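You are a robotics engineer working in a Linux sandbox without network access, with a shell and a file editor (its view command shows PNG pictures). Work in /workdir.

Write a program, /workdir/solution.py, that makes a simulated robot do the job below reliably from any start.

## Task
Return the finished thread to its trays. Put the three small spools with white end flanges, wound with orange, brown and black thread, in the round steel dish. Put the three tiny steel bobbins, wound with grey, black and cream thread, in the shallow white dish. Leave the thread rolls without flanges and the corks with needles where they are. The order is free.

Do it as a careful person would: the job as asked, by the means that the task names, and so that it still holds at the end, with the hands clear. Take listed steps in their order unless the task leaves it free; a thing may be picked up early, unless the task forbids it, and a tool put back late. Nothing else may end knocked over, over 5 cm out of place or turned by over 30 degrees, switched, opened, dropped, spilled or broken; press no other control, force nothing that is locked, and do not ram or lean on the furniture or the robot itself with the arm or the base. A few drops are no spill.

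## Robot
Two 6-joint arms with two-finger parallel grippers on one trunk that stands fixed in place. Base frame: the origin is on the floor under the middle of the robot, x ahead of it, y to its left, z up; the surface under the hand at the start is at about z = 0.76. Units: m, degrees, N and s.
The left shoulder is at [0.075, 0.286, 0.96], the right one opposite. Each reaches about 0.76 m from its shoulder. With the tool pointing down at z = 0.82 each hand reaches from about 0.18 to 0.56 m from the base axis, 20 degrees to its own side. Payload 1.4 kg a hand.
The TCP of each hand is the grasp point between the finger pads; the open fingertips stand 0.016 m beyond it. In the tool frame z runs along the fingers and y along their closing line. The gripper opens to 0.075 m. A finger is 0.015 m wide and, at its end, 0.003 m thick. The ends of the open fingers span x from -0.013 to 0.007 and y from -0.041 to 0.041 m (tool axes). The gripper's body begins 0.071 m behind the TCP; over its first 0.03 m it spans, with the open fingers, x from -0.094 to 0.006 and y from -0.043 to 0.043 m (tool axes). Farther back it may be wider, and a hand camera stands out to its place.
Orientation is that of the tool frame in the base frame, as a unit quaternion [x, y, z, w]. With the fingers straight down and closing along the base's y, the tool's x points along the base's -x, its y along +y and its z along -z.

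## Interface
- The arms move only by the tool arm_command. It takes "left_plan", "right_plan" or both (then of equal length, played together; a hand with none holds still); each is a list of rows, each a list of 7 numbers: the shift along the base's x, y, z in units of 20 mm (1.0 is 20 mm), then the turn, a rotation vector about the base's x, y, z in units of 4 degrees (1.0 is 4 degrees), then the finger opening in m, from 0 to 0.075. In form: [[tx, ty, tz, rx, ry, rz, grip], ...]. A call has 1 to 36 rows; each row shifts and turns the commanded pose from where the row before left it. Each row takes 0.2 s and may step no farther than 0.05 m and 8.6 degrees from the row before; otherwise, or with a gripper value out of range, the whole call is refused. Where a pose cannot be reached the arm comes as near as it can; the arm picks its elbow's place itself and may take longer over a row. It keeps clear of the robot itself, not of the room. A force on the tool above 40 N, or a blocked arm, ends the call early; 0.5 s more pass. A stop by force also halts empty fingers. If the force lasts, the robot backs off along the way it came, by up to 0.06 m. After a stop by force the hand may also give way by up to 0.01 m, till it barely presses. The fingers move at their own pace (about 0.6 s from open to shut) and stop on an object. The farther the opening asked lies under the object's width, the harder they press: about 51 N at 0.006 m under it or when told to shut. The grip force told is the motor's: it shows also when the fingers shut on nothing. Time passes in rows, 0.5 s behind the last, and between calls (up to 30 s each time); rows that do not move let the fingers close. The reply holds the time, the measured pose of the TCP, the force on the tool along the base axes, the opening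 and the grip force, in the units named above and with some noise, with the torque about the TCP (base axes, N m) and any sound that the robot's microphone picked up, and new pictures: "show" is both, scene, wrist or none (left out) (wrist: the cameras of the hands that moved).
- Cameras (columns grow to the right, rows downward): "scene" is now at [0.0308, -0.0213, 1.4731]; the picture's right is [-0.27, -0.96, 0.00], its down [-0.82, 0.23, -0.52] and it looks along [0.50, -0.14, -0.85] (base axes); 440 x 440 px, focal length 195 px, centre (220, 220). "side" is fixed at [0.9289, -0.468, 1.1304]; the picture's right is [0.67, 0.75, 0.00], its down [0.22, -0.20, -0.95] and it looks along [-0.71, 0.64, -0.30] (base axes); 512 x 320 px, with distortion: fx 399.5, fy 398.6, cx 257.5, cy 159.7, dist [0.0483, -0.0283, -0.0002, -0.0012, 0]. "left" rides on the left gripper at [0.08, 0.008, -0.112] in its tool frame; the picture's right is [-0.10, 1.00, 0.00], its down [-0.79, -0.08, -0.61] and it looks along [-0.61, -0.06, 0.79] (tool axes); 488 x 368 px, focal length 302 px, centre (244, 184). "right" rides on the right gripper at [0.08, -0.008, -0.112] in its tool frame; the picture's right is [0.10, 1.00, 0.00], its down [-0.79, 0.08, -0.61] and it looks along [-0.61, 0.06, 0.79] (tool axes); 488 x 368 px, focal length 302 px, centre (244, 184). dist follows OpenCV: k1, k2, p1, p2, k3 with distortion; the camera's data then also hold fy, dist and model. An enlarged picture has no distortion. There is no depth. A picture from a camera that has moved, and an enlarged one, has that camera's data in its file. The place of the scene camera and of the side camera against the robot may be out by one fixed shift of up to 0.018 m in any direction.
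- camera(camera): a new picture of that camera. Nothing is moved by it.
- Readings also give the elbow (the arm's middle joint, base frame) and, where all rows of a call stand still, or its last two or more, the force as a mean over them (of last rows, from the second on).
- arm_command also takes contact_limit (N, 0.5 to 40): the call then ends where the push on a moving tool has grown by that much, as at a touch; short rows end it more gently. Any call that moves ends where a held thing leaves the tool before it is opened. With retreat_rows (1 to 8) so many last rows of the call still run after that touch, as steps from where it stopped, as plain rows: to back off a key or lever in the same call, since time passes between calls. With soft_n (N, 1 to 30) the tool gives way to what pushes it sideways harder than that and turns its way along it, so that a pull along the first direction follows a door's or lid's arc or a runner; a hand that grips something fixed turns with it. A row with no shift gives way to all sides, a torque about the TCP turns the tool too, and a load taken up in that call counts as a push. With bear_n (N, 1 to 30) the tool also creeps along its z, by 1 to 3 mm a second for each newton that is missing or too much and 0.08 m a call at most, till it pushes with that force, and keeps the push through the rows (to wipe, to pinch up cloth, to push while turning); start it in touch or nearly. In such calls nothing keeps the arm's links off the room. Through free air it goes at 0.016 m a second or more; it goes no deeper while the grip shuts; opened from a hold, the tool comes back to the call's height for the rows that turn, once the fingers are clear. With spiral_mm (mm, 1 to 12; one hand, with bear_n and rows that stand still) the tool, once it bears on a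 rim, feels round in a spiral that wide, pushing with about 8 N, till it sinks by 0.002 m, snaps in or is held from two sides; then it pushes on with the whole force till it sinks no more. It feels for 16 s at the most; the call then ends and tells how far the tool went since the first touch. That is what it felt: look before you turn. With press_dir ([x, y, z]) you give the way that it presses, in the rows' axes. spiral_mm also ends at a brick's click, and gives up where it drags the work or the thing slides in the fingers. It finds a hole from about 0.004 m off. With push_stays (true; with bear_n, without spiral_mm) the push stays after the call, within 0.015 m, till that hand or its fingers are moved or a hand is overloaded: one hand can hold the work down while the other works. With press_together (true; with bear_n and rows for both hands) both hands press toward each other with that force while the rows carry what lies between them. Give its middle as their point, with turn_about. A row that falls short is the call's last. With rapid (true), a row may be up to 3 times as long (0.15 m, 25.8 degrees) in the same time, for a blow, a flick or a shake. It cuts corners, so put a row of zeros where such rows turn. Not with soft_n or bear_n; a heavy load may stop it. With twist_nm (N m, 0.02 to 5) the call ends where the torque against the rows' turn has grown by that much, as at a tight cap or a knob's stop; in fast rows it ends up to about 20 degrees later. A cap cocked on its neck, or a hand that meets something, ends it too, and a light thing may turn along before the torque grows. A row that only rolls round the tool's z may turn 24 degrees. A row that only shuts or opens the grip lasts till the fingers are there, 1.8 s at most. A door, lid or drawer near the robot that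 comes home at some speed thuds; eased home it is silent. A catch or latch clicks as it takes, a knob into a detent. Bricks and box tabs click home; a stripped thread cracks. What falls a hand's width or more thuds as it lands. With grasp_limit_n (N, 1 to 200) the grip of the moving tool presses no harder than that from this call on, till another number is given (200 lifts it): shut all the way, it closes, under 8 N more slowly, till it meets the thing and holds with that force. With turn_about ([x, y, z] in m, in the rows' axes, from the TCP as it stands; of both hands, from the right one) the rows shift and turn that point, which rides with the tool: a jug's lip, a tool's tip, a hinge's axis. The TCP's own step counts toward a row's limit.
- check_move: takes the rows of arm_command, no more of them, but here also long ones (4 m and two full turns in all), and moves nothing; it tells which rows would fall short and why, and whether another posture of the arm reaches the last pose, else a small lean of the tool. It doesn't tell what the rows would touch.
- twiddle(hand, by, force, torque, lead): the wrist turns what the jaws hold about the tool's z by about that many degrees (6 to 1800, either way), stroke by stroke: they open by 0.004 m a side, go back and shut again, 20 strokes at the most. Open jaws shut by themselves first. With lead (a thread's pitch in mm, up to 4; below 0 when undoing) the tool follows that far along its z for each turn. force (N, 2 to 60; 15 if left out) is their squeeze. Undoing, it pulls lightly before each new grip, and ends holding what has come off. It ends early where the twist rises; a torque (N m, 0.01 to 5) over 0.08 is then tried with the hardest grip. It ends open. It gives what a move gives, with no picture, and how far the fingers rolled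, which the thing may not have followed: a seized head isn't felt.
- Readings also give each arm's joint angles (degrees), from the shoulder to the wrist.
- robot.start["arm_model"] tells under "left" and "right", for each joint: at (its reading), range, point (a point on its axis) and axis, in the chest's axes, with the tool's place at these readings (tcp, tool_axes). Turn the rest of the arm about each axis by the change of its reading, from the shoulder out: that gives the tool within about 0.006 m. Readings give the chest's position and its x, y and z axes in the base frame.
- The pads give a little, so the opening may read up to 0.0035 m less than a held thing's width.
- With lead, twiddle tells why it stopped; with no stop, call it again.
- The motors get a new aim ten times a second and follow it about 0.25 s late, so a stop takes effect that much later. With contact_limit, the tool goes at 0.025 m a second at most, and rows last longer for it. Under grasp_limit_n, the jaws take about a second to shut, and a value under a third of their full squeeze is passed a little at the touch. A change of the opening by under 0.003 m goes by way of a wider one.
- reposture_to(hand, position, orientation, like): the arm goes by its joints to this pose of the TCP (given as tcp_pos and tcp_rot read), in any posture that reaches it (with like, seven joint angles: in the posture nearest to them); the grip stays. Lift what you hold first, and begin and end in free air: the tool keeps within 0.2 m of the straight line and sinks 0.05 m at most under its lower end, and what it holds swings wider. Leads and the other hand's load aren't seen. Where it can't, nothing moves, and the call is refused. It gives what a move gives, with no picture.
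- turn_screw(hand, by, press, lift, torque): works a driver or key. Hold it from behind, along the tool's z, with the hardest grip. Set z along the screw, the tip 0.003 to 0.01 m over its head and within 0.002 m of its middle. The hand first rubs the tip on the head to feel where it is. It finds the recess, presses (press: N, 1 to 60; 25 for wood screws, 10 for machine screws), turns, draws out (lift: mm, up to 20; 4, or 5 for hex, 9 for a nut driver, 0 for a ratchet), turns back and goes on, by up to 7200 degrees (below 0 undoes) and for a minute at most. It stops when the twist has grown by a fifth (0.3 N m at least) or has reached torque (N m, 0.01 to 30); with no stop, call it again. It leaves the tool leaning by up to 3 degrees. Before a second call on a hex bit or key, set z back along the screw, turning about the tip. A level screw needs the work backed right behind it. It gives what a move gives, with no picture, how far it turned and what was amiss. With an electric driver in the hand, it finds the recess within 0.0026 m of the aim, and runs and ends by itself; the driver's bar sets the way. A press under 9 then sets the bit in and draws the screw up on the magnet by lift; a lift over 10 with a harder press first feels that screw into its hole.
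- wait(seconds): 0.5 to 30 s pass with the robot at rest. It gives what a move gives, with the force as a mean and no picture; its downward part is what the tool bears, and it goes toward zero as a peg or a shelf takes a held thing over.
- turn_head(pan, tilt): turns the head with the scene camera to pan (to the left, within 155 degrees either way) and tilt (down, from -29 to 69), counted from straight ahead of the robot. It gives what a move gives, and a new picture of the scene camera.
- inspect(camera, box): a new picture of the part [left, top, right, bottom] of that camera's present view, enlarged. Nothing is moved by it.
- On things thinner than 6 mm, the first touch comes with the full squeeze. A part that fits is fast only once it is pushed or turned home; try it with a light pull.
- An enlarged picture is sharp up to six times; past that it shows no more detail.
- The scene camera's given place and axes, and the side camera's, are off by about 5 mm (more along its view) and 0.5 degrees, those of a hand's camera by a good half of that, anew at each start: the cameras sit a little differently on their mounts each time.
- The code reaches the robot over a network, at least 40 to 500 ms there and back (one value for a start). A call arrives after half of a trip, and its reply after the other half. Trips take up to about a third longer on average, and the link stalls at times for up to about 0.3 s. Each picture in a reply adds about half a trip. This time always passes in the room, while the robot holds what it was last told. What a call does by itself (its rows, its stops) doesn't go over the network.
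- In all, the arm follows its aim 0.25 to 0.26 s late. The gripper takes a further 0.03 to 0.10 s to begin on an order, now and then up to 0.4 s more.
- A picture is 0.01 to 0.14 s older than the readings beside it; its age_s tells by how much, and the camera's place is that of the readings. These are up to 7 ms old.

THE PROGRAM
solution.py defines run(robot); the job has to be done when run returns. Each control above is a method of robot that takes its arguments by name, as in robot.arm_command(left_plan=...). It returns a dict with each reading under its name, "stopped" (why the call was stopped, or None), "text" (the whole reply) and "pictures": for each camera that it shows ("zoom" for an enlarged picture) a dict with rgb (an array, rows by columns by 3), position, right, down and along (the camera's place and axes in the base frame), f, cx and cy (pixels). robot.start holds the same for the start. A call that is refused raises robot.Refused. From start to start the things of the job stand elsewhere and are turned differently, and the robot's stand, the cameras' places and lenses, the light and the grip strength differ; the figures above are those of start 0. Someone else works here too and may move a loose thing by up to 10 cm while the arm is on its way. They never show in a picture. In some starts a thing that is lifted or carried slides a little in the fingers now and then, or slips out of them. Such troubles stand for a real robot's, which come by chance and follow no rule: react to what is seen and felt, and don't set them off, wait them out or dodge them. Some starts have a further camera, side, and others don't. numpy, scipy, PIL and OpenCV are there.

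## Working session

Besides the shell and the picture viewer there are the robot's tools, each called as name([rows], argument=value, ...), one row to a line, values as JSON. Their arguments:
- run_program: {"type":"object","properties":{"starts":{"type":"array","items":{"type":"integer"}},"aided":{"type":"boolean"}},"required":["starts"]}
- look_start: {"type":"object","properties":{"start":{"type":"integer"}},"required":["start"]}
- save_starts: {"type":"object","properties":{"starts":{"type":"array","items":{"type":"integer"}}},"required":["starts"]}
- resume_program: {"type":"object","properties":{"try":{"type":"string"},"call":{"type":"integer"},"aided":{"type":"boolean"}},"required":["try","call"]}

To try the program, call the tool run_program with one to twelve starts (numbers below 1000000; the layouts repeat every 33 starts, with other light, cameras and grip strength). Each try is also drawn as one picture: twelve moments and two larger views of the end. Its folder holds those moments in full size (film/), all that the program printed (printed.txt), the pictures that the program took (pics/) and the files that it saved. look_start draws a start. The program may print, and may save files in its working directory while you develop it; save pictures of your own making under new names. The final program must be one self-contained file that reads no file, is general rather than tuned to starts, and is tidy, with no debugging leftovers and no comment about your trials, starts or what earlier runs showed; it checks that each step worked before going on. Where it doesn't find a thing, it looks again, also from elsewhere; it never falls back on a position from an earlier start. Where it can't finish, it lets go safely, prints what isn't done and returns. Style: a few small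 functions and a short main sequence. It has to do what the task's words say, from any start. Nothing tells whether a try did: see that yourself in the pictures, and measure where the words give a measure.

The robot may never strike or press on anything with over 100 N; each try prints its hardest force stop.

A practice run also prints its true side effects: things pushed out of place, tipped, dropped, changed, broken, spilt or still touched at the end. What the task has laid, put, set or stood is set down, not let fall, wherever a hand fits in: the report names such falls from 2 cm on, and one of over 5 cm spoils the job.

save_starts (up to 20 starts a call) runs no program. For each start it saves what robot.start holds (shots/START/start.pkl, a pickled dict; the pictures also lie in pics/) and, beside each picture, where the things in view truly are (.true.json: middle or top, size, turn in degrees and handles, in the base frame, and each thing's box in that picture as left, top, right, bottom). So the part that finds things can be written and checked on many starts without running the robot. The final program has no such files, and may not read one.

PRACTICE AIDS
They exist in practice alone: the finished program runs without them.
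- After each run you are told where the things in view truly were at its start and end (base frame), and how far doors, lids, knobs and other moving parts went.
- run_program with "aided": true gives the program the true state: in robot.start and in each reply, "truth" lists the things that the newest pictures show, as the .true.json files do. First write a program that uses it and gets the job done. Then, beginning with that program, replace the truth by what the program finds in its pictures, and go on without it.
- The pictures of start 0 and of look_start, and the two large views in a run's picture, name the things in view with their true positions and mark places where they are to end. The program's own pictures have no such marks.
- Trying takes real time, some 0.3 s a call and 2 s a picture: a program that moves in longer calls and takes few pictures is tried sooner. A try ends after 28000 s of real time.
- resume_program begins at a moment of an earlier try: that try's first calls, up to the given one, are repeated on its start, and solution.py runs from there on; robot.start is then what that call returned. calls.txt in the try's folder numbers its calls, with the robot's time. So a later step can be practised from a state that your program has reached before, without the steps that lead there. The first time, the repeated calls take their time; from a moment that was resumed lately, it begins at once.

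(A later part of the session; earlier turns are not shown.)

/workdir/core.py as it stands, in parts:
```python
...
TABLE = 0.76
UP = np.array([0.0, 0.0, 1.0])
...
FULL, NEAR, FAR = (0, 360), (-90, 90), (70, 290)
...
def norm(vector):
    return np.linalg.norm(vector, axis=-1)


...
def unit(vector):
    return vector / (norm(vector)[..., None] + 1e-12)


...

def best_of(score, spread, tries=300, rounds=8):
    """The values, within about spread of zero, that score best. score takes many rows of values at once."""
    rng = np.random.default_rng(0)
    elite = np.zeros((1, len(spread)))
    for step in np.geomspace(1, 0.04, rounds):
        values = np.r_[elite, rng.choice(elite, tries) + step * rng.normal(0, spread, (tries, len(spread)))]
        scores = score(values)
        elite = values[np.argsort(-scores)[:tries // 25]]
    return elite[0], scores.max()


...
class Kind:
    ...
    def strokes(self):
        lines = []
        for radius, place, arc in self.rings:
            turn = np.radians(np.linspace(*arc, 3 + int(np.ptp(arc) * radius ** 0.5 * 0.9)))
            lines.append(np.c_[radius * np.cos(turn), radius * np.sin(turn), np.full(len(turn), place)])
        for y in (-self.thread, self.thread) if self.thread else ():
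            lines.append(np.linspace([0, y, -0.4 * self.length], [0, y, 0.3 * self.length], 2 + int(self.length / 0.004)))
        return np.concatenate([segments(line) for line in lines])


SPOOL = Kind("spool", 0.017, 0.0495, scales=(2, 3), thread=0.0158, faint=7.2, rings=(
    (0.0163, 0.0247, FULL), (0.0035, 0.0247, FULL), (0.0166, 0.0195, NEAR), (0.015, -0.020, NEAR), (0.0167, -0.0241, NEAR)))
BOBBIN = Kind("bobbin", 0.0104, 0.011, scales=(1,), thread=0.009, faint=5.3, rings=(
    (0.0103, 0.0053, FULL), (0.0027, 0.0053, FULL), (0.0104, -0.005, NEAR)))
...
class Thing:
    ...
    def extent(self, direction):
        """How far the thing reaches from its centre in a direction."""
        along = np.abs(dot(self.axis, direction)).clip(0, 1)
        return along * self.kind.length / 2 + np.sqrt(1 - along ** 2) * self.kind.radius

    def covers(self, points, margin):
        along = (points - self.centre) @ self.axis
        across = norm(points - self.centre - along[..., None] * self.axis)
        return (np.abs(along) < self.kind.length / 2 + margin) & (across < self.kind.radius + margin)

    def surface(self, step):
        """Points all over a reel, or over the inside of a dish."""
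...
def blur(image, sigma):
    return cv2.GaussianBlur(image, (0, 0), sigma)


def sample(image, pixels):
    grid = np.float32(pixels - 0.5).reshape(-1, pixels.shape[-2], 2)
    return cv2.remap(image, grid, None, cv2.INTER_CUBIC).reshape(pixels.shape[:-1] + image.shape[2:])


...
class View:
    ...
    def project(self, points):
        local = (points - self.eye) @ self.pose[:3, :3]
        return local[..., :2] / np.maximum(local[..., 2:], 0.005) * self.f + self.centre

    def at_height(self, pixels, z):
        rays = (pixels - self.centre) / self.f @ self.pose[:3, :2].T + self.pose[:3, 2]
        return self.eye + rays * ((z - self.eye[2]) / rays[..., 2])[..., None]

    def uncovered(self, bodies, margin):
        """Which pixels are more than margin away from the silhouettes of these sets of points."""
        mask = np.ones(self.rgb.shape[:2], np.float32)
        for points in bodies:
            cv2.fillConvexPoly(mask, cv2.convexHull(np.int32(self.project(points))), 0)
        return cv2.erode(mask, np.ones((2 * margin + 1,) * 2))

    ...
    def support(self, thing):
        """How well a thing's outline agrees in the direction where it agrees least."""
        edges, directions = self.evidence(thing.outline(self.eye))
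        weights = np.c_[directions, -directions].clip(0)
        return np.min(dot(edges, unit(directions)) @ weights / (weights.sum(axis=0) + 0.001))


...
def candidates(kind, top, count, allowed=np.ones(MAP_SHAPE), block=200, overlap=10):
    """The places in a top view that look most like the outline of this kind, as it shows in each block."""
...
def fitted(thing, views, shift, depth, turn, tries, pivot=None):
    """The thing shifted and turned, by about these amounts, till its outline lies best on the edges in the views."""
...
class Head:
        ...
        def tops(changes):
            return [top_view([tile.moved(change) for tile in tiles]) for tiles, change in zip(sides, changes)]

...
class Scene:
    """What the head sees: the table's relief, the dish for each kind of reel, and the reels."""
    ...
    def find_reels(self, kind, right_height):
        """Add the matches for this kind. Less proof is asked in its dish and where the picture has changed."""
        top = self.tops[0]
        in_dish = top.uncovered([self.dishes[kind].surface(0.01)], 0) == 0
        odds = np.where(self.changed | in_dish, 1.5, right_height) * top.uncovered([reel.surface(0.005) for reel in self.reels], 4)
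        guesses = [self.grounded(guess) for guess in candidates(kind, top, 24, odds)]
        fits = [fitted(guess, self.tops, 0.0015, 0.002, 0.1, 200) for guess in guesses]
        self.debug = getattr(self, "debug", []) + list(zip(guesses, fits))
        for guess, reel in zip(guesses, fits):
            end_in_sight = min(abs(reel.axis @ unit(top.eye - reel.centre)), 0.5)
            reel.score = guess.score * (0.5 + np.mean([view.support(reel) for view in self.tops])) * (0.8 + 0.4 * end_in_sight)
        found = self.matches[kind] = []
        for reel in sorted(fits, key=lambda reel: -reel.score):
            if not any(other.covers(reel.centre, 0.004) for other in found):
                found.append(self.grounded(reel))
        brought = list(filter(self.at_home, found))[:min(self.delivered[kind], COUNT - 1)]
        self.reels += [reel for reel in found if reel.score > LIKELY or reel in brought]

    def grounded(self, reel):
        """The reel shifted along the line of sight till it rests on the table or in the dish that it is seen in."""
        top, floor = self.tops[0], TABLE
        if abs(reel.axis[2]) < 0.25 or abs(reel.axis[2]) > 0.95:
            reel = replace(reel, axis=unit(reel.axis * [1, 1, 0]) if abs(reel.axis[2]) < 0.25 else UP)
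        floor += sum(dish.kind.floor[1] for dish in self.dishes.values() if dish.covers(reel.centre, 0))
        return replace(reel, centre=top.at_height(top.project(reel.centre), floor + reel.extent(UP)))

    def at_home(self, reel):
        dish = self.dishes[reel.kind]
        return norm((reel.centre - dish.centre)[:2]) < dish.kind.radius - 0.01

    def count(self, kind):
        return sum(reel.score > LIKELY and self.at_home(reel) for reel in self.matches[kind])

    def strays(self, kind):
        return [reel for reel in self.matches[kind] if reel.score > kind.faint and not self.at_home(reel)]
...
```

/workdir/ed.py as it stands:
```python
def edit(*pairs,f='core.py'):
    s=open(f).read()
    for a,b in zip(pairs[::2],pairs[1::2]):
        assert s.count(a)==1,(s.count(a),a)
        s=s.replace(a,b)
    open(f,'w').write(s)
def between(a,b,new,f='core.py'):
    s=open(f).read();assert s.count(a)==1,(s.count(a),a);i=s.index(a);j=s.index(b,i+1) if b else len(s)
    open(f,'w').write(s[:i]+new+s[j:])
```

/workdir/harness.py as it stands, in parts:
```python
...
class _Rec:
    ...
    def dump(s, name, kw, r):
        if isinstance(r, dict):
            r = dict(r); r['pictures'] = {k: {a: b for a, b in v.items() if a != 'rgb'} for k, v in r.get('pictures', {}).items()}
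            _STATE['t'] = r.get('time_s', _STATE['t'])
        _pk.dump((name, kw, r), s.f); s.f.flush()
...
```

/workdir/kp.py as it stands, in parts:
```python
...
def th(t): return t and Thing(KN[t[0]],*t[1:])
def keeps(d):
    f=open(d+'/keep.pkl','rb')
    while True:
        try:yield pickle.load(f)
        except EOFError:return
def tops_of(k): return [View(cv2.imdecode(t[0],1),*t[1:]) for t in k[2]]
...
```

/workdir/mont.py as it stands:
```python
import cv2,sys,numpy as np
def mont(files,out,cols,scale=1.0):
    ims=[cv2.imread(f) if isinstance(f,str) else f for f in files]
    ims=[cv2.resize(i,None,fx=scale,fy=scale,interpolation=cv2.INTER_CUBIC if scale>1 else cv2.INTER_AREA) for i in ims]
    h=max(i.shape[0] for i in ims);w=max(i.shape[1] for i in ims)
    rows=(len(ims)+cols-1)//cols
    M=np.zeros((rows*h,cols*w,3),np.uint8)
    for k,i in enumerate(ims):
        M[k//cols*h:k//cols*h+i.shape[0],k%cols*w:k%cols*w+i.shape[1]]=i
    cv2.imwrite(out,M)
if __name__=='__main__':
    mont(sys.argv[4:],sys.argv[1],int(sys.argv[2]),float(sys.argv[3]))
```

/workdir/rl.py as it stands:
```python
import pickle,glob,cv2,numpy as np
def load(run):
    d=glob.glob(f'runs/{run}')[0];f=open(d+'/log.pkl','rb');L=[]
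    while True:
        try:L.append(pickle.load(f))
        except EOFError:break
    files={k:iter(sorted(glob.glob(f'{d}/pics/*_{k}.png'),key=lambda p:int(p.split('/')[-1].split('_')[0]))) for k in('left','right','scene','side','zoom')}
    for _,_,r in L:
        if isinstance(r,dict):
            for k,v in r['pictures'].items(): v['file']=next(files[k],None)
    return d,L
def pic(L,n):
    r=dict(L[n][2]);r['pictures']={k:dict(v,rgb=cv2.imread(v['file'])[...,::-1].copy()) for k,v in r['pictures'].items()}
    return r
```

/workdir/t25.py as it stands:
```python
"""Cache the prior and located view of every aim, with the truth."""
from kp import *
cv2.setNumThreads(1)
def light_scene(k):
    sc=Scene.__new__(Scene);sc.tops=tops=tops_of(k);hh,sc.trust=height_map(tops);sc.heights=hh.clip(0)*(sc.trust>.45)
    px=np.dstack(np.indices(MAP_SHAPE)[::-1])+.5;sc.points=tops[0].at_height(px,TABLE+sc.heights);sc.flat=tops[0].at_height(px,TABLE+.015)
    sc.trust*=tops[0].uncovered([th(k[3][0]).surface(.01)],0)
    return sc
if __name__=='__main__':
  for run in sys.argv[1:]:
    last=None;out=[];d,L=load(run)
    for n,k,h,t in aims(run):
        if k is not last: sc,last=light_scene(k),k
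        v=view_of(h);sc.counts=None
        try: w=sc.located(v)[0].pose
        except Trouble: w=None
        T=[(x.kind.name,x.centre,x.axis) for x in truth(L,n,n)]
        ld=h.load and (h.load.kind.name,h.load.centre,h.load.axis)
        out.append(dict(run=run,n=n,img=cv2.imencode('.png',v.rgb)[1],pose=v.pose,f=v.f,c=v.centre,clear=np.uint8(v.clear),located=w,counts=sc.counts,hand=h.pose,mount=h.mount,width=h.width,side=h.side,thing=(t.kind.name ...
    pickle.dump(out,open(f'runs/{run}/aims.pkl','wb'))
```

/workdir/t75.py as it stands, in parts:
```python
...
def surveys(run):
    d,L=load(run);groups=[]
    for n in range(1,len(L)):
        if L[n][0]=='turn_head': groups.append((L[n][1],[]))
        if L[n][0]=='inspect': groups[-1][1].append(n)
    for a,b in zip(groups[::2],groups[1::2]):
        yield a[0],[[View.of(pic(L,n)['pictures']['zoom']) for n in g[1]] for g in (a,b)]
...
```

View /workdir/v/a.png

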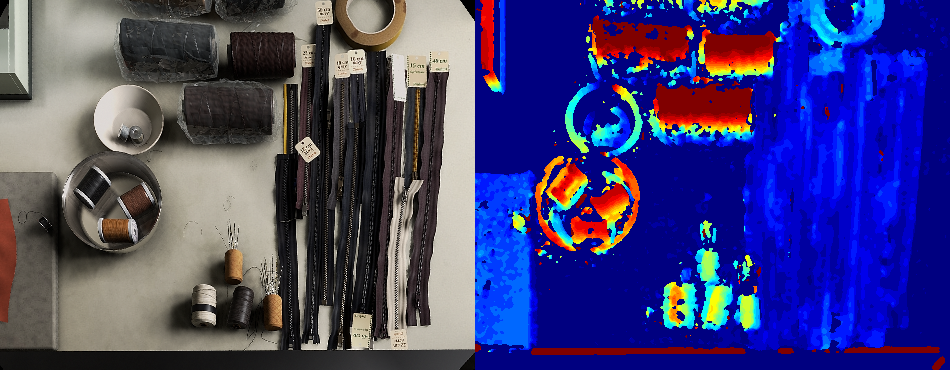

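```bash
cd /workdir && cat > e27.py <<'E'
from ed import *
between('    def grounded(self, reel):','    def at_home','''    def grounded(self, reel):
        """The reel levelled, and shifted along the line of sight till it rests on what it is seen against."""
        top, slope = self.tops[0], abs(reel.axis[2])
        reel = replace(reel, axis=unit(reel.axis * [1, 1, 0]) if slope < 0.25 else UP if slope > 0.95 else reel.axis)
        return replace(reel, centre=top.at_height(top.project(reel.centre), TABLE + self.ground(reel) + reel.extent(UP)))

    def ground(self, reel):
        """The height over the table of the dish's floor or the flat thing under a reel."""
        for dish in self.dishes.values():
            if dish.covers(reel.centre, 0):
                return dish.kind.floor[1]
        ring = reel.centre + arc(reel.kind.radius + reel.kind.length / 2, 0, FULL, 40)
        height = float(np.percentile(sample(self.heights, self.tops[0].project(ring)), 30))
        return height if 0.003 < height < 0.018 else 0

''')
edit('''def best_of(''','''def arc(radius, height, span, count):
    turn = np.radians(np.linspace(*span, count))
    return np.c_[radius * np.cos(turn), radius * np.sin(turn), np.full(count, height)]


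def best_of(''',
'''        lines = []
        for radius, place, arc in self.rings:
            turn = np.radians(np.linspace(*arc, 3 + int(np.ptp(arc) * radius ** 0.5 * 0.9)))
            lines.append(np.c_[radius * np.cos(turn), radius * np.sin(turn), np.full(len(turn), place)])
''','''        lines = [arc(radius, place, span, 3 + int(np.ptp(span) * radius ** 0.5 * 0.9)) for radius, place, span in self.rings]
''',
'''        self.debug = getattr(self, "debug", []) + list(zip(guesses, fits))
''','')
E
python e27.py && cat > t80.py <<'E'
"""Old against new scenes on logged surveys."""
from kp import *
from multiprocessing import Pool
import os,core_v15 as old
def job(d):
    ks=[k for k in keeps(d) if k[0]=='scene'];o=[]
    for k in (ks[0],ks[3]):
        S=[]
        for m in (old,core):
            V=lambda k:[m.View(cv2.imdecode(t[0],1),*t[1:]) for t in k[2]]
            sc=m.Scene(V(k),V(ks[0])[0],{m.SPOOL:0,m.BOBBIN:0})
            S.append(' / '.join(' '.join('%.1f%s'%(r.score,'' if abs(r.centre[2]-r.extent(UP)-TABLE)<1e-4 or sc.at_home(r) else '^%.0f'%((r.centre[2]-r.extent(UP)-TABLE)*1e3)) for r in sc.matches[kd][:4]) for kd in m.HOME))
        o.append('%-16s %-45s | %s'%(d[5:],*S))
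    return '\n'.join(o)
if __name__=='__main__':
    cv2.setNumThreads(1)
    with Pool(2) as p: print('\n'.join(p.map(job,sorted(sum((glob.glob(f'runs/{p}_*') for p in sys.argv[1:]),[])),1)))
E
time python t80.py 020 021
```

```text
020_start252939  19.4 12.5 12.3 5.2 / 14.0 13.6 11.7 5.6       | 19.8 12.4 12.2 5.1 / 14.1 13.1 11.3 5.7
020_start252939  18.7 14.4 13.2 6.4 / 14.6 13.3 11.5 6.0       | 18.2 14.3 13.6 6.2 / 14.7 12.8 11.3 6.1
020_start265222  21.0 12.3 10.7 5.0 / 14.4 12.0 11.4 5.1       | 20.3 12.1 10.7 4.9 / 14.3 12.4 11.5 5.2
020_start265222  28.7 16.8 10.1 5.2 / 14.4 11.3 11.0 5.8       | 28.1 16.9 14.5 5.1 / 14.3 11.4 11.3 5.1
020_start44593   19.7 13.4 12.7 5.2 / 14.2 10.7 10.6 5.2       | 19.5 13.3 12.7 5.0 / 14.1 10.9 10.7 5.3
020_start44593   21.0 15.0 14.5 7.8 / 14.5 10.4 10.0 5.2       | 20.2 15.3 13.8 7.7 / 14.2 10.6 10.3 5.4^14
020_start469625  17.9 11.0 8.5 5.0 / 10.7 9.3 7.7 5.0^8        | 17.9 11.1 10.5 5.1 / 10.8 9.4 7.2 5.3
020_start469625  25.4 20.7 14.6 5.2^14 / 11.1 9.2 7.8 5.9^14   | 25.6 20.5 14.0 5.3^14 / 11.7 9.2 7.3 5.9^14
020_start486691  18.0 14.2 13.0 4.6 / 11.0 10.8 8.6 5.2^8      | 18.1 14.2 12.9 4.6 / 11.3 10.7 9.1 5.1^8
020_start486691  23.8 13.8 9.7 5.3 / 12.5 11.8 8.0 5.3         | 24.5 13.7 9.8 5.1 / 12.4 12.2 8.8 5.7
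020_start549334  18.9 14.6 13.9 5.2 / 14.1 13.9 10.0 4.4^8     | 19.2 14.5 13.9 5.5 / 13.9 13.7 9.8 4.4^5
020_start549334  23.5 14.6 11.5 6.1 / 14.5 13.8 9.8 4.5^8      | 23.3 17.8 14.7 5.9 / 14.6 13.4 9.8 4.5^8
020_start583767  22.2 13.6 12.5 4.7 / 15.2 11.8 10.9 5.2^8     | 22.0 13.6 12.3 4.8 / 15.3 11.7 10.7 5.4^18
020_start583767  23.3 22.1 8.6 5.7 / 13.5 11.5 10.2 6.6^14     | 22.6 21.9 8.6 6.1 / 15.0 11.4 10.0 6.4^14
020_start611033  16.9 12.0 11.4 5.8 / 14.8 14.8 12.7 5.8       | 17.1 11.7 11.6 5.7 / 15.1 14.7^4 12.4 4.6^8
020_start611033  22.5 19.1 14.2 5.6 / 14.9 13.9 11.8 5.6       | 21.9 19.5 14.0 5.5 / 15.4 13.9 11.8 4.6^8
020_start798089  19.8 13.1 11.9 4.9 / 15.3 13.1 12.4 5.4       | 19.4 13.0 11.9 4.9 / 15.3 13.3 12.2 5.5
020_start798089  22.8 12.6 12.4 5.3^14 / 16.6 12.1 11.4 5.1    | 23.2 12.6 11.7 5.2^14 / 16.9 12.3 11.3 5.0
020_start839014  19.1 14.9 11.6 5.8 / 13.9 12.9 10.9 4.5^8     | 19.2 14.4 11.6 5.7 / 14.5 12.6 10.9 4.4^8
020_start839014  26.9 12.3 11.5 7.0 / 14.9 14.2 10.6 4.5^8     | 27.3 12.4 11.6 7.1 / 15.1 14.0 10.4 5.5^11
021_start114064  17.9 15.7 11.2 5.5 / 12.9 12.8 12.0 5.2       | 18.0 15.3 11.1 5.7 / 12.8 12.7 11.7 5.4
021_start114064  23.9 14.4 13.0 5.4 / 12.8 12.5 11.1 4.9       | 24.9 14.1 13.3 5.3 / 12.8 12.5 11.1 4.9
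021_start150728  22.3 13.7 13.1 5.0 / 13.0 10.5 6.8 5.1^8      | 22.2 13.7 13.0 5.0 / 13.1 10.2 6.9 6.3^10
021_start150728  19.4 14.2 11.9 4.8 / 12.1 10.3 6.6 5.1        | 18.8 13.4 12.0 5.0 / 12.3 10.1 6.9 5.1^14
021_start187396  19.2 12.3 12.3 5.2 / 13.6 11.4 11.3 5.0       | 19.7 12.6 12.1 5.2 / 13.4 11.3 10.7 5.1
021_start187396  31.2 21.5 12.3 6.7 / 13.7 12.1 11.3 6.3^14    | 31.4 21.1 11.9 6.7 / 12.9^3 11.4 11.3 5.5
021_start249788  16.6 15.1 12.4 6.3 / 13.7 13.0 6.0 5.1^8      | 16.4 14.7 12.1 6.3 / 13.6 13.1 5.1^8 4.8
021_start249788  16.6 13.0 11.6 5.8 / 14.7 13.9 5.1^8 4.7      | 16.2 15.6 12.8 5.8 / 14.6 13.5 5.2^8 4.8
021_start40749   18.0 16.7 12.8 4.6 / 13.3 12.9 11.8 4.8^8     | 18.1 16.4 12.7 4.7 / 13.3 13.0 11.6 4.8^8
021_start40749   21.2 16.3 14.5 5.9 / 13.4 12.6 11.9 4.7^8     | 21.3 16.3 14.5 5.8 / 13.4 12.6 11.7 4.7^8
021_start693746  21.2 14.9 14.7 5.0 / 12.6 11.7 7.6 5.3^8      | 20.6 14.7 14.6 4.9 / 12.3 11.8 7.7 5.9
021_start693746  28.1 17.5 12.7 7.1 / 12.9 11.6 8.0 5.4^14     | 28.6 17.4 13.0 6.8 / 12.5 11.7 8.2 5.6
021_start77390   21.9 12.2 11.9 6.3 / 14.5 14.3 12.7 4.5       | 22.4 12.3 12.0 6.1 / 14.6 14.5 12.5 4.3^8
021_start77390   20.9 18.4 15.2 6.4 / 15.3 13.2 11.9 4.9       | 20.5 18.7 14.8 6.2 / 15.9 12.8 11.9 4.8^8
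021_start816786  21.0 12.6 11.2 5.0 / 11.6 10.4 10.0 5.5       | 21.0 13.0 12.5 4.8 / 11.5 10.3 9.8 5.5
021_start816786  18.0 16.5 10.2 5.9 / 11.2 11.1 11.0 5.1^14    | 18.1 16.0 10.0 6.0 / 11.2 11.0 10.9 5.3^14
021_start836053  16.6 15.0 12.2 5.2 / 12.8 12.4 11.7 4.7       | 16.9 14.6 12.0 5.0 / 12.8 12.2 11.5 4.7
021_start836053  28.7 23.1 9.3 6.1 / 14.0 13.9 11.6 4.7^8      | 29.1 22.4 9.3 6.1 / 14.1 13.8 11.5 4.7^8
021_start981622  18.2 12.5 11.7 4.8 / 13.9 12.0 7.6 6.0        | 18.2 12.7 11.3 4.9 / 13.7 12.0 7.8 6.0
021_start981622  20.4 14.4 12.4 5.0 / 15.4 10.9 7.7 5.1^8      | 20.3 14.1 12.4 6.6 / 15.5 10.9 7.9 5.1^8
real	8m44.647s
user	16m47.177s
sys	0m12.749s
```

```bash
cd /workdir && python - <<'E'
from ed import *
edit('return height if 0.003 < height < 0.018 else 0','return height if 0.008 < height < 0.018 else 0',
"of the dish's floor or the flat thing under a reel","of the dish's floor or the board under a reel")
E
grep "SCENE\|GRASP\|TROUBLE" runs/021_start249788/dev.txt | sed 's/.*\(\[[0-9]* [0-9]*s\] SCENE ([^)]*)\).*wh\[[^|]*/\1/; s/sp\[[^|]*|*//g' | cut -c1-200; cat > t81.py <<'E'
from kp import *
run=sys.argv[1];p=np.array(eval(sys.argv[2]))/1e3;ims=[];first={}
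for k in keeps('runs/'+run):
    if k[0]!='scene':continue
    tops=tops_of(k);f=first.setdefault(tuple(np.round(tops[0].eye,3)),tops[0])
    sc=Scene(tops,f,{SPOOL:0,BOBBIN:0})
    print(k[1],[('%.1f'%r.score)+('*' if norm(r.centre[:2]-p)<.008 else '') for r in sc.matches[BOBBIN][:12] if not sc.at_home(r)],sc.matches[BOBBIN][0].centre*1e3)
    t=tops[0];c=t.project(np.r_[p,.77]).astype(int)
    im=t.rgb[c[1]-50:c[1]+50,c[0]-50:c[0]+50,::-1];h=cv2.applyColorMap(np.uint8((sc.heights*8000).clip(0,255)),cv2.COLORMAP_JET)[c[1]-50:c[1]+50,c[0]-50:c[0]+50]
    ims.append(cv2.resize(np.vstack([np.uint8(255*(im/255)**.6),h]),None,fx=3,fy=3,interpolation=cv2.INTER_CUBIC))
mont(ims,'v/a.png',5,1)
E
```

```text
[19 15s] SCENE (40, 58)|    bo[ 526.6 -102.    10.4]4/0 13.68 | bo[ 490.8 -100.4   10.4]15/0 12.98
[19 15s] GRASP right [380.8  -3.5  22.   84.3   0.2   0.7] open 64 cost 4.7
[60 125s] SCENE (40, 58)|    bo[ 526.6 -102.1   10.4]4/0 13.54 | bo[ 490.9 -100.3   10.4]15/0 13.52
[60 125s] GRASP left [456.5   1.2  23.3  -5.3  -4.6 -13.7] open 48 cost 2.0
[101 231s] SCENE (40, 58)|    bo[ 490.9 -100.4   10.4]16/0 14.58 | bo[ 526.6 -102.1   10.4]4/0 13.70
[101 231s] GRASP left [520.7   7.6  21.2 -15.4  -0.2 -29.4] open 61 cost 7.5
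[142 337s] SCENE (40, 58)|    bo[ 490.9 -100.5   10.4]15/0 14.66 | bo[ 526.6 -102.1   10.4]4/0 13.86
[142 337s] GRASP right [ 491.3 -102.1   22.   105.3    0.1    1.5] open 26 cost 3.9
[156 406s] TROUBLE the right arm does not get there
[174 418s] SCENE (40, 58)|    bo[ 526.6 -102.1   10.4]3/0 13.94
[203 478s] SCENE (40, 58)|    bo[ 526.6 -102.2   10.4]3/0 14.02 | bo[577.  137.8  14. ]U 8.90
[203 478s] GRASP right [ 526.6 -102.1   22.2  -86.4    0.2    9.5] open 28 cost 2.1
[245 577s] SCENE (40, 58)|    bo[565.6 113.3  14. ]U 10.62 | bo[577.1 138.   14. ]U 7.57
[263 595s] SCENE (-40, 58)|    bo[565.6 113.2  14. ]U 11.36 | bo[450.5 -61.4   5.5]U 8.42 | bo[577.7 137.5  14. ]U 8.40
[263 595s] GRASP right [448.9 -60.2  18.5 -36.8  -0.    0.4] open 38 cost 4.3
[304 694s] SCENE (40, 58)|    bo[598.3  92.   14. ]U 12.95 | bo[567.3 111.6  14. ]U 9.91 | bo[577.6 135.7  14. ]U 8.96
```

```bash
cd /workdir && time python t81.py 021_start249788 450,-61
```

```text
19 ['13.6', '13.1', '5.1', '4.8', '4.7', '4.4', '4.1', '4.1', '4.1', '3.9', '3.6'] [ 526.6 -102.   770.4]
60 ['13.5', '13.4', '5.4', '5.2', '5.1', '4.5', '4.5', '4.4', '4.2', '4.0', '3.9'] [ 490.9 -100.3  770.4]
101 ['14.7', '13.4', '5.2', '5.0', '4.9', '4.8', '4.7', '4.1', '4.0', '4.0', '3.7'] [ 490.9 -100.4  770.4]
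142 ['14.6', '13.5', '5.2', '4.8', '4.7', '4.6', '4.4', '4.3', '4.3', '4.1', '3.9'] [ 490.9 -100.5  770.4]
174 ['13.6', '5.4', '5.2', '5.1', '4.8', '4.4', '4.4', '4.4', '4.3', '4.1', '3.8'] [ 526.6 -102.1  770.4]
203 ['13.7', '5.9', '4.9', '4.4', '4.4', '4.3', '4.3', '4.2', '4.1', '4.0', '3.8'] [ 526.6 -102.2  770.4]
245 ['5.9', '5.2', '4.9', '4.2', '4.2', '4.2', '4.0', '3.9', '3.8'] [565.6 113.3 774. ]
263 ['8.4*', '6.2', '6.0', '4.7', '4.3', '4.3', '4.2', '3.9'] [565.6 113.2 774. ]
304 ['5.9', '5.8', '4.8', '4.7', '4.7'] [598.3  92.  774. ]
real	1m50.078s
user	1m52.210s
sys	0m0.889s
```

View /workdir/v/a.png

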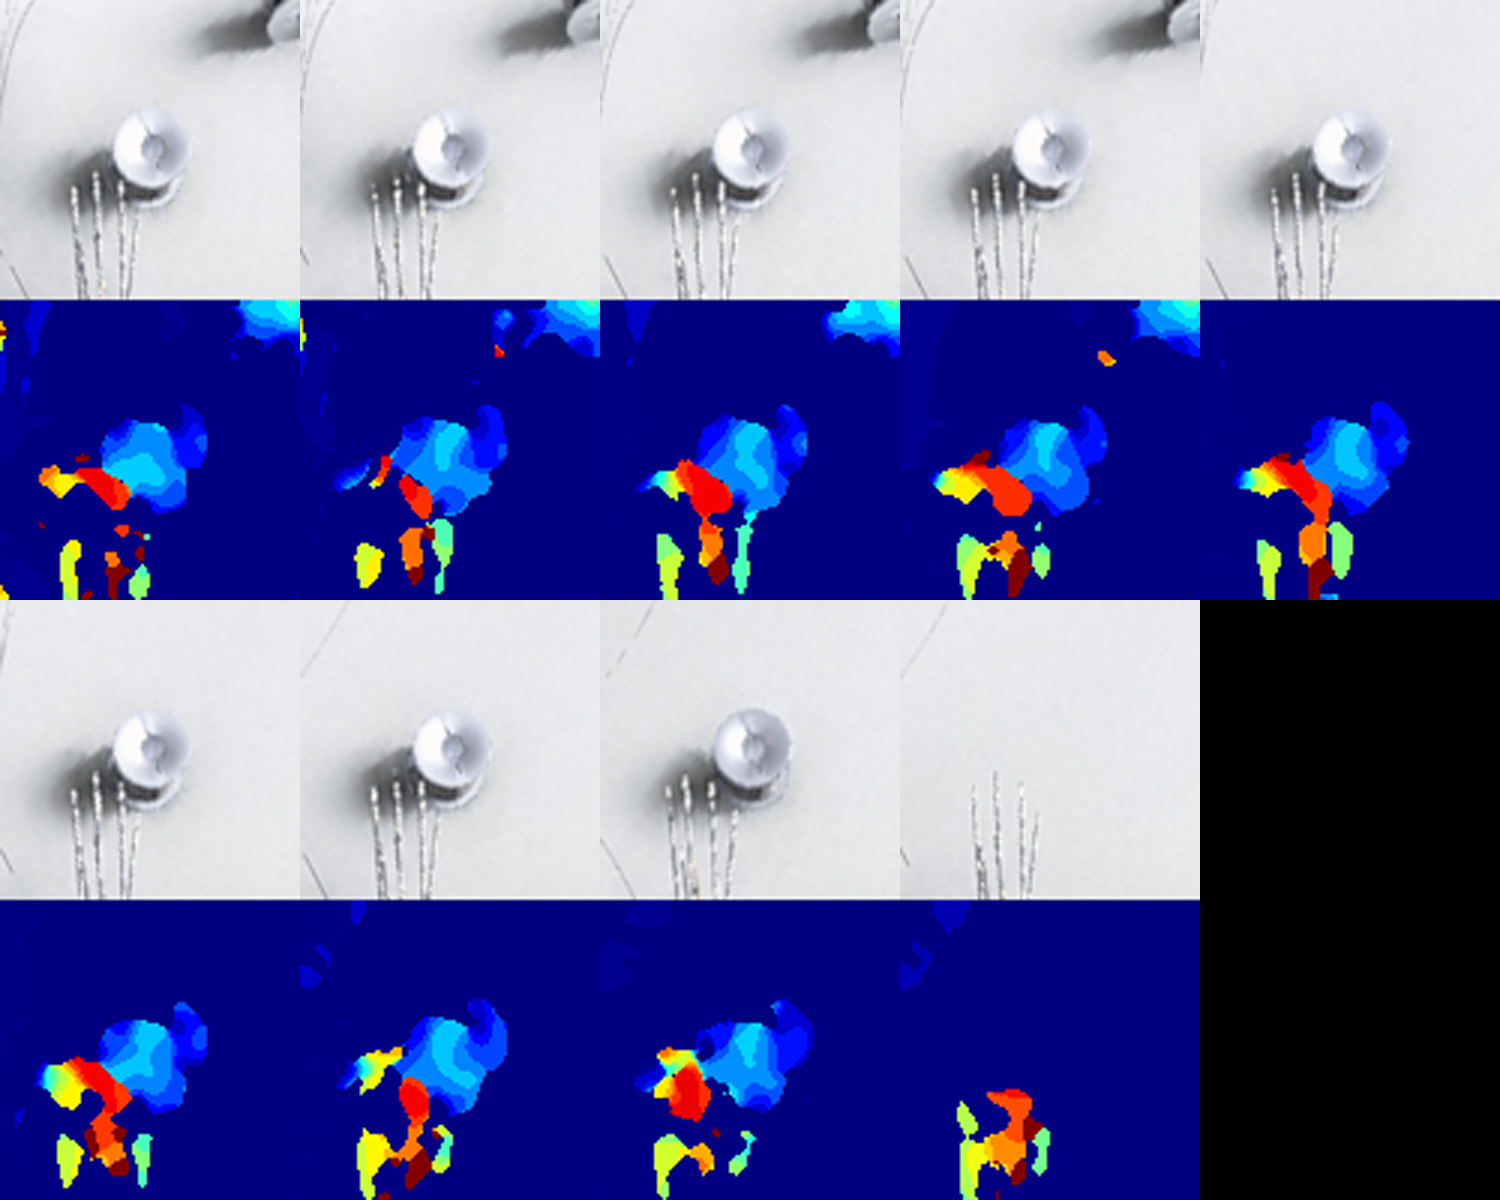

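```bash
cd /workdir && ls runs | sed 's/_.*//' | uniq -c | tr '\n' ' '; cat > t82.py <<'E'
"""Cache first surveys with the reels that were later taken."""
from kp import *
import os
out=[]
for d in sorted(glob.glob('runs/01[2-9]_*')+glob.glob('runs/02[012]_*')):
    if not os.path.exists(d+'/keep.pkl'): continue
    K=list(keeps(d));S=[k for k in K if k[0]=='scene'];A=[k for k in K if k[0]=='aim'];T=[]
    for a,b in zip(A,A[1:]):
        if not a[6] and b[6] and a[7] and a[7][0]==b[6][0]: T.append(a[7])
    T=[t for t in T if t[0]=='spool'][:3]+[t for t in T if t[0]=='bobbin'][:3]
    if len(T)==6 and S and not d.startswith('runs/022'): out.append((d[5:],S[0],T))
print(len(out));pickle.dump(out,open('v/firsts.pkl','wb'))
E
python t82.py
```

```text
      1 003       1 004       8 005       1 006       3 007       1 008       2 009       4 010      12 011       1 012       1 013       1 014       1 015       1 016      10 017      10 018      10 019      10 020      10 021       8 022       8 023       1 024       1 025       1 026       1 027       1 028       1 029       1 030       1 031       1 032 49
```

```bash
cd /workdir && cat > t83.py <<'E'
from t25 import *
from multiprocessing import Pool
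def edges(v,floor,s=.6):
    image = blur(np.log(np.float32(v.rgb) + 40), s)
    gx, gy = cv2.Scharr(image, -1, 1, 0) / 32, cv2.Scharr(image, -1, 0, 1) / 32
    power = (gx ** 2 + gy ** 2).mean(axis=2)
    field = np.dstack([(gy ** 2 - gx ** 2).mean(axis=2), (-2 * gx * gy).mean(axis=2)])
    field /= (power + blur(power, 2) + floor ** 2)[..., None] / 2
    return field - blur(field, 5)
FL=(.015,.009,.005)
def job(a):
    run,k,T=a;sc=light_scene(k);T=[th(t) for t in T];sc.dishes=dict(zip(HOME,map(th,k[3][:2])));o=[]
    bumps = cv2.morphologyEx(sc.heights, cv2.MORPH_TOPHAT, np.ones((45, 45)))
    odds=((blur(bumps, 3) > 0.005) & (blur(sc.heights, 3) < 0.028))*sc.tops[0].uncovered([r.surface(.005) for r in T[:3]+list(sc.dishes.values())],4)
    for fl in FL:
        for t in sc.tops: t.__dict__['edges']=edges(t,fl)
        top=sc.tops[0];R=[]
        for i,g in enumerate(candidates(BOBBIN,top,40,odds)):
            g=sc.grounded(g);r=fitted(g,sc.tops,.0015,.002,.1,200)
            e=min(abs(r.axis@unit(top.eye-r.centre)),.5);r2=sc.grounded(r)
            d=[norm((t.centre-r2.centre)[:2]) for t in T[3:]]
            ring=sample(sc.heights,top.project(r.centre+arc(.02,0,FULL,40)));inner=sample(sc.heights,top.project(r.centre+arc(.005,.003,FULL,12)))
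            R.append((np.argmin(d) if min(d)<.005 else -1 if min(d)>.014 else -2,i,g.score,r.score,*[v.support(r) for v in sc.tops],e,abs(r.axis[2]),np.median(inner),np.median(ring)))
        o.append(np.array(R))
    return run,o
if __name__=='__main__':
    with Pool(2) as p: O=p.map(job,pickle.load(open('v/firsts.pkl','rb')),1)
    pickle.dump(O,open('v/t83.pkl','wb'))
E
time python t83.py; cat > t84.py <<'E'
import pickle,numpy as np
np.set_printoptions(precision=2,suppress=True,linewidth=200)
O=pickle.load(open('v/t83.pkl','rb'))
F={'now':lambda R:R[:,2]*(.5+R[:,4:6].mean(1))*(.8+.4*R[:,6]),'fit':lambda R:R[:,3]*20*(.5+R[:,4:6].mean(1))*(.8+.4*R[:,6])}
for name,f in F.items():
  for j in range(3):
    T,X,K=[],[],[]
    for run,o in O:
        R=o[j];s=f(R);T.append(min(max(s[R[:,0]==i],default=0) for i in range(3)));X.append(s[R[:,0]==-1].max());K.append(max(min(R[R[:,0]==i,1],default=99) for i in range(3)))
    T,X=np.array(T),np.array(X);print(name,j,'true',np.sort(T)[:7],'false',np.sort(X)[-5:],'ratio',np.sort(T/X)[:7],'rank',np.sort(K)[-6:])
E
python t84.py
```

```text
now 0 true [0.   0.   5.71 6.54 6.6  6.9  7.08] false [ 5.86  6.03  6.29 13.16 13.67] ratio [0.   0.   1.19 1.3  1.3  1.32 1.35] rank [ 5.  6.  7. 13. 99. 99.]
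now 1 true [0.   0.   5.76 6.58 6.91 7.14 7.22] false [ 5.92  6.07  6.3  13.28 13.85] ratio [0.   0.   1.21 1.26 1.29 1.33 1.34] rank [ 4.  5.  7. 13. 99. 99.]
now 2 true [0.   0.   5.7  6.59 7.01 7.13 7.22] false [ 5.87  5.92  6.31 13.29 13.87] ratio [0.   0.   1.2  1.26 1.34 1.36 1.38] rank [ 4.  5.  7. 13. 99. 99.]
fit 0 true [ 0.    0.    9.35  9.64 10.19 10.22 10.3 ] false [13.86 14.07 15.91 21.33 21.89] ratio [0.   0.   0.77 0.85 0.86 0.9  0.9 ] rank [ 5.  6.  7. 13. 99. 99.]
fit 1 true [ 0.    0.    9.35 10.15 10.26 10.29 10.52] false [13.98 14.12 16.   21.54 22.06] ratio [0.   0.   0.77 0.84 0.87 0.89 0.9 ] rank [ 4.  5.  7. 13. 99. 99.]
fit 2 true [ 0.    0.    9.37 10.25 10.29 10.55 10.63] false [14.11 14.14 16.03 21.57 22.08] ratio [0.   0.   0.74 0.84 0.86 0.89 0.89] rank [ 4.  5.  7. 13. 99. 99.]
real	5m55.992s
user	11m17.812s
sys	0m8.668s
```

```bash
cd /workdir && cat >> t84.py <<'E'
f=F['now']
for run,o in O:
    R=o[0];s=f(R);t=min(max(s[R[:,0]==i],default=0) for i in range(3))
    if t<7: print(run);print(np.c_[R,s][np.argsort(-s)[:6]]*[1,1,1,1,1,1,1,1,1e3,1e3,1])
E
python t84.py | tail -n +7; cat > t85.py <<'E'
from kp import *
k=next(keeps('runs/021_start249788'));tops=tops_of(k);sc=Scene(tops,tops[0],{SPOOL:0,BOBBIN:0})
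top=tops[0];bumps = cv2.morphologyEx(sc.heights, cv2.MORPH_TOPHAT, np.ones((45, 45)))
in_dish = top.uncovered([sc.dishes[BOBBIN].surface(0.01)], 0) == 0
odds=np.where(in_dish,1.5,(blur(bumps, 3) > 0.005) & (blur(sc.heights, 3) < 0.028))*top.uncovered([r.surface(.005) for r in sc.reels[:3]],4)
for g in candidates(BOBBIN,top,32,odds): print(g.centre*1e3,round(float(g.score),1),'dish' if norm((g.centre-sc.dishes[BOBBIN].centre)[:2])<.065 else 'steel' if norm((g.centre-sc.dishes[SPOOL].centre)[:2])<.1 else '')
E
python t85.py
```

```text
017_start21
[[ 1.    0.   11.81  0.98  0.72  0.82  0.5   0.03 14.04  0.   15.01]
 [-1.    1.   10.9   0.91  0.69  0.73  0.5   0.02 15.77  0.   13.16]
 [ 0.    2.    9.34  0.82  0.53  0.87  0.5   1.   10.    0.   11.18]
 [-1.    5.    7.31  0.47  0.19  0.42  0.14  0.01 20.72 17.46  5.04]
 [-2.   18.    5.97  0.47  0.22  0.32  0.45  0.06  7.03  4.01  4.47]
 [-1.   12.    6.11  0.38  0.24  0.16  0.37  0.02  7.95  4.05  4.07]]
017_start31
[[ 0.    0.   11.81  0.93  0.75  0.76  0.5   0.02 13.24  1.41 14.79]
 [ 1.    1.   11.71  0.87  0.7   0.66  0.5   0.01 14.4   0.   13.83]
 [ 2.    6.    7.47  0.55  0.48  0.29  0.5   1.   10.15  0.3   6.6 ]
 [-1.   16.    6.3   0.47  0.46  0.32  0.26  0.12 14.74 12.62  5.06]
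 [-1.    2.    8.52  0.56  0.28  0.07  0.14  0.02 20.31 17.79  4.91]
 [-1.    9.    6.84  0.63  0.35  0.31  0.12  0.   18.4  23.53  4.82]]
018_start17
[[ 2.    0.   10.86  0.88  0.77  0.67  0.5   0.05 14.94  0.26 13.24]
 [ 0.    1.    9.74  0.88  0.73  0.71  0.46  0.03 13.31  1.08 11.71]
 [ 1.    5.    6.93  0.57  0.45  0.44  0.5   0.99 10.35  0.    6.54]
 [-1.    2.    7.11  0.94  0.36  0.29  0.02  0.3   0.   24.5   4.75]
 [-2.   26.    5.82  0.43  0.38  0.28  0.43  0.01  9.81  2.38  4.69]
 [-1.   33.    5.44  0.59  0.61  0.43  0.    0.09 22.76  1.89  4.45]]
020_start549334
[[ 1.    0.   11.52  0.92  0.7   0.72  0.5   0.03 13.99  0.2  13.93]
 [-1.    1.   11.37  0.89  0.8   0.6   0.5   0.01 14.23  0.   13.67]
 [ 0.    2.    9.56  0.73  0.41  0.65  0.5   1.   10.2   0.19  9.84]
 [-1.   29.    6.04  0.53  0.36  0.49  0.12  0.05 26.23 17.07  4.74]
 [-2.   27.    6.06  0.37  0.29  0.27  0.5   0.05 14.12  4.12  4.72]
 [-1.   26.    6.07  0.36  0.27  0.36  0.28  0.1  11.54 12.44  4.5 ]]
021_start150728
[[ 1.    0.   11.24  0.85  0.68  0.65  0.5   0.01 15.    0.01 13.11]
 [ 0.    1.    9.37  0.8   0.57  0.66  0.45  0.01 14.07  2.2  10.25]
 [ 0.    2.    9.06  0.81  0.57  0.66  0.45  0.01 14.11  2.2   9.92]
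 [ 2.    7.    7.47  0.55  0.29  0.56  0.5   1.   10.07  0.    6.9 ]
 [ 2.   16.    6.65  0.55  0.3   0.57  0.5   1.   10.06  0.    6.21]
 [-2.   14.    6.72  0.39  0.32  0.38  0.5   0.12 12.31  4.2   5.71]]
021_start249788
[[ 1.    0.   11.83  0.86  0.64  0.65  0.5   0.01 14.08  0.   13.56]
 [ 0.    1.   11.3   0.87  0.55  0.77  0.49  0.01 12.86  0.38 13.11]
 [ 2.   13.    6.4   0.52  0.4   0.38  0.5   1.    8.41  0.    5.71]
 [-2.   16.    6.3   0.35  0.29  0.29  0.5   0.08 12.93  2.85  4.98]
 [-1.    2.    8.66  0.47  0.43 -0.07  0.04  0.01 38.23 41.64  4.81]
 [-1.    5.    7.47  0.44  0.43  0.14  0.01  0.03 31.13  1.53  4.72]]
[ 526.8 -102.   770.4] 11.8 
[ 490.6 -100.4  770.4] 11.3 
[589.1 164.4 770.4] 10.0 dish
[589.9 164.4 770.4] 9.4 dish
[618.3  23.3 770.4] 8.7 
[600.9  68.3 770.4] 8.4 dish
[606.4  69.  770.4] 8.3 dish
[584.4  69.  770.4] 8.1 dish
[321.9 -29.5 770.4] 8.0 
[578.1  71.4 770.4] 7.9 dish
[609.6  24.1 770.4] 7.5 
[578.9 138.4 770.4] 7.5 dish
[580.4 149.4 770.4] 7.5 dish
[ 592.3 -117.8  770.4] 7.5 
[701.  -43.7 770.4] 7.2 
[582.  149.4 770.4] 7.2 dish
[569.4 151.  770.4] 7.2 dish
[592.3 175.5 770.4] 7.2 dish
[681.3 -16.1 770.4] 7.2 
[656.9 278.7 770.4] 7.2 
[599.4  68.3 770.4] 7.1 dish
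[162.7 352.8 770.4] 6.9 
[582.  139.2 770.4] 6.8 dish
[591.5  68.3 770.4] 6.5 dish
[694.7 -42.9 770.4] 6.5 
[589.1 175.5 770.4] 6.5 dish
[449.4 -61.9 765.5] 6.4 
[690.8 126.6 770.4] 6.4 
[589.1  68.3 770.4] 6.3 dish
[325.8   7.6 770.4] 6.3 
[ 500.  -101.2  770.4] 6.3 
[318.    8.3 770.4] 6.2 
```

```bash
cd /workdir && python - <<'E'
import pickle,numpy as np
np.set_printoptions(precision=2,suppress=True,linewidth=200)
O=[o for o in pickle.load(open('v/t83.pkl','rb')) if o[0] not in('017_start21','020_start549334')]
R=np.concatenate([o[0] for _,o in O]);s=R[:,2]*(.5+R[:,4:6].mean(1))*(.8+.4*R[:,6])
flat=R[:,7]>.9;lone=R[:,9]<.003
for nm,m in (('flat',flat),('lone',lone),('flat&lone',flat&lone),('edge',~flat)):
    print(nm,'true',np.sort(s[m&(R[:,0]>=0)])[:5],'false',np.sort(s[m&(R[:,0]==-1)])[-6:],'near',np.sort(s[m&(R[:,0]==-2)])[-4:])
E
```

```text
flat true [5.71 6.21 6.54 6.6  6.9 ] false [3.71 3.79 4.05 4.09 4.22 4.38] near [3.99]
lone true [5.71 6.21 6.28 6.54 6.6 ] false [4.72 4.75 5.02 5.09 5.22 5.49] near [5.4  5.64 5.88 5.93]
flat&lone true [5.71 6.21 6.54 6.6  6.9 ] false [3.63 3.71 4.05 4.09 4.38] near [3.99]
edge true [6.28 7.22 7.82 7.89 8.16] false [5.71 5.77 5.84 5.86 6.03 6.29] near [5.71 5.75 5.88 5.93]
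```

```bash
cd /workdir && python - <<'E'
from ed import *
edit('candidates(kind, top, 24, odds)','candidates(kind, top, 48, odds)',
'end_in_sight = min(abs(reel.axis @ unit(top.eye - reel.centre)), 0.5)','end_in_sight = abs(reel.axis @ unit(top.eye - reel.centre))')
E
sed -i 's/for k in (ks\[0\],ks\[3\])/for k in (ks[0],ks[-1])/; s/for m in (old,core)/for m in (core,)/; s/%-45s | %s/%s/; s/sc.matches\[kd\]\[:4\]/sc.matches[kd][:5]/; s/or sc.at_home(r) else/else "h" if sc.at_home(r) else/' t80.py && time python t80.py 020 021
```

```text
020_start252939  20.2 12.7 12.4 5.1 4.2 / 14.2 13.5 12.8 5.7 5.1
020_start252939  20.2h 15.0h 14.5h 6.1h 5.6h / 18.6h 13.4h 7.7h 6.7h 5.0
020_start265222  20.3 12.4 10.7 4.9 4.1 / 16.5 12.4 11.7 5.2 5.0
020_start265222  28.4h 14.7h 10.3h 5.6 5.4 / 17.2h 13.1h 11.8h 6.2 6.1h
020_start44593   19.5 13.3 13.0 5.0 4.8 / 16.2 10.9 10.8 5.3 5.0^8
020_start44593   18.0h 12.2h 11.6h 8.7 7.8 / 15.1h 12.4h 7.9h 7.5 7.3
020_start469625  17.9 11.1 10.6 5.1 4.4 / 10.9 10.8 7.2 5.3 5.0^8
020_start469625  24.0h 21.6h 14.8h 5.8h 5.2 / 15.3h 10.3h 9.5h 8.2h 5.9
020_start486691  18.2 14.2 13.3 4.6 4.1 / 12.9 10.8 9.1 5.1^8 4.5
020_start486691  25.3h 13.4h 9.7h 5.8 5.7h / 13.8h 11.5h 10.1h 6.4h 6.1h
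020_start549334  19.6 14.5 14.5 5.5 5.2 / 14.1 14.0 11.1 4.7 4.5^12
020_start549334  22.5h 17.7h 15.4h 5.3 5.1 / 15.1h 13.8h 11.4h 5.6 5.5
020_start583767  22.0 13.6 12.7 4.8 4.6 / 17.7 11.7 10.8 5.4^18 5.2^8
020_start583767  23.9h 20.4h 10.1h 6.7h 5.8^14 / 19.6h 17.0h 8.8h 6.2^14 6.1^8
020_start611033  17.3 12.1 11.6 5.7 3.9 / 17.3 14.9 12.8 5.8 4.6^8
020_start611033  20.8h 14.4h 9.7h 6.2^14 5.9 / 16.0h 15.2h 11.9h 5.6h 4.9h
020_start798089  19.5 13.0 12.2 4.9 4.3^16 / 17.7 13.6 12.2 5.5 5.1^12
020_start798089  24.2h 13.3h 12.1h 6.0 5.9 / 21.6h 15.3h 11.2h 5.1 5.1
020_start839014  19.7 14.4 12.0 5.7 4.5 / 16.7 12.7 11.2 4.8 4.7
020_start839014  25.0h 12.7h 11.4h 8.5h 5.6^14 / 18.4h 15.1h 7.6h 7.2h 6.3^8
021_start114064  18.3 15.3 11.6 5.7 4.0^14 / 14.7 12.8 12.1 5.4 4.7^8
021_start114064  25.4h 13.4h 12.3h 5.8 5.4 / 18.7h 10.0h 9.8h 5.7 5.4h
021_start150728  22.2 13.7 13.3 5.0 4.4 / 13.3 10.2 8.0 5.1^8 5.1
021_start150728  20.8h 13.7h 11.4h 5.8 5.2^14 / 17.3h 15.7h 15.2h 5.8 5.7h
021_start187396  20.1 13.1 12.1 5.2 4.6 / 13.5 12.9 11.1 5.1 4.7
021_start187396  31.6h 22.0h 12.5h 6.2h 6.1h / 18.5h 11.5h 10.5h 5.2^14 5.0^14
021_start249788  16.8 14.7 12.7 6.3 4.9 / 14.0 13.1 6.5 5.1^8 4.8
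021_start249788  15.7h 13.7h 12.9h 6.1 4.9 / 14.2h 10.8h 9.9h 6.3h 6.0h
021_start40749   18.5 16.4 13.3 4.7 4.5 / 15.2 13.0 12.0 5.0 4.8^8
021_start40749   21.0h 16.6h 14.2h 6.2h 5.5 / 15.0h 13.0h 10.2h 7.3h 6.7h
021_start693746  20.7 15.0 14.7 5.1 5.0 / 12.3 12.0 8.9 5.9 5.4
021_start693746  30.2h 16.9h 11.9h 6.6h 6.4h / 23.9h 8.2h 7.1h 6.0h 5.6
021_start77390   22.8 12.8 12.0 6.1 4.3^11 / 16.8 15.1 12.6 4.6 4.3^8
021_start77390   20.7h 16.8h 14.4h 6.1 5.9h / 14.1h 12.2h 8.8h 4.8h 4.7
021_start816786  21.0 13.0 12.6 4.8 4.2 / 13.3 10.3 9.8 5.5 5.3
021_start816786  17.3h 16.2h 9.9h 5.9h 5.6 / 16.4h 14.5h 12.3h 7.7h 5.5h
021_start836053  17.3 14.6 12.5 5.6 4.4^18 / 14.7 12.2 11.9 5.0 4.9
021_start836053  29.9h 23.7h 8.0 7.7h 5.8 / 18.6h 17.9h 7.4 7.4^12 7.1
021_start981622  18.3 12.7 11.6 4.9 4.5 / 15.8 12.1 7.8 6.0 5.0^8
021_start981622  19.4h 12.7h 12.2h 7.0h 5.3h / 20.2h 11.3h 10.5h 7.0h 6.2
real	5m35.033s
user	10m26.344s
sys	0m6.564s
```

```bash
cd /workdir && cp core.py core_v16.py && cat core.py harness.py > solution.py && python -c "import solution"
```

```text
(no output)
```

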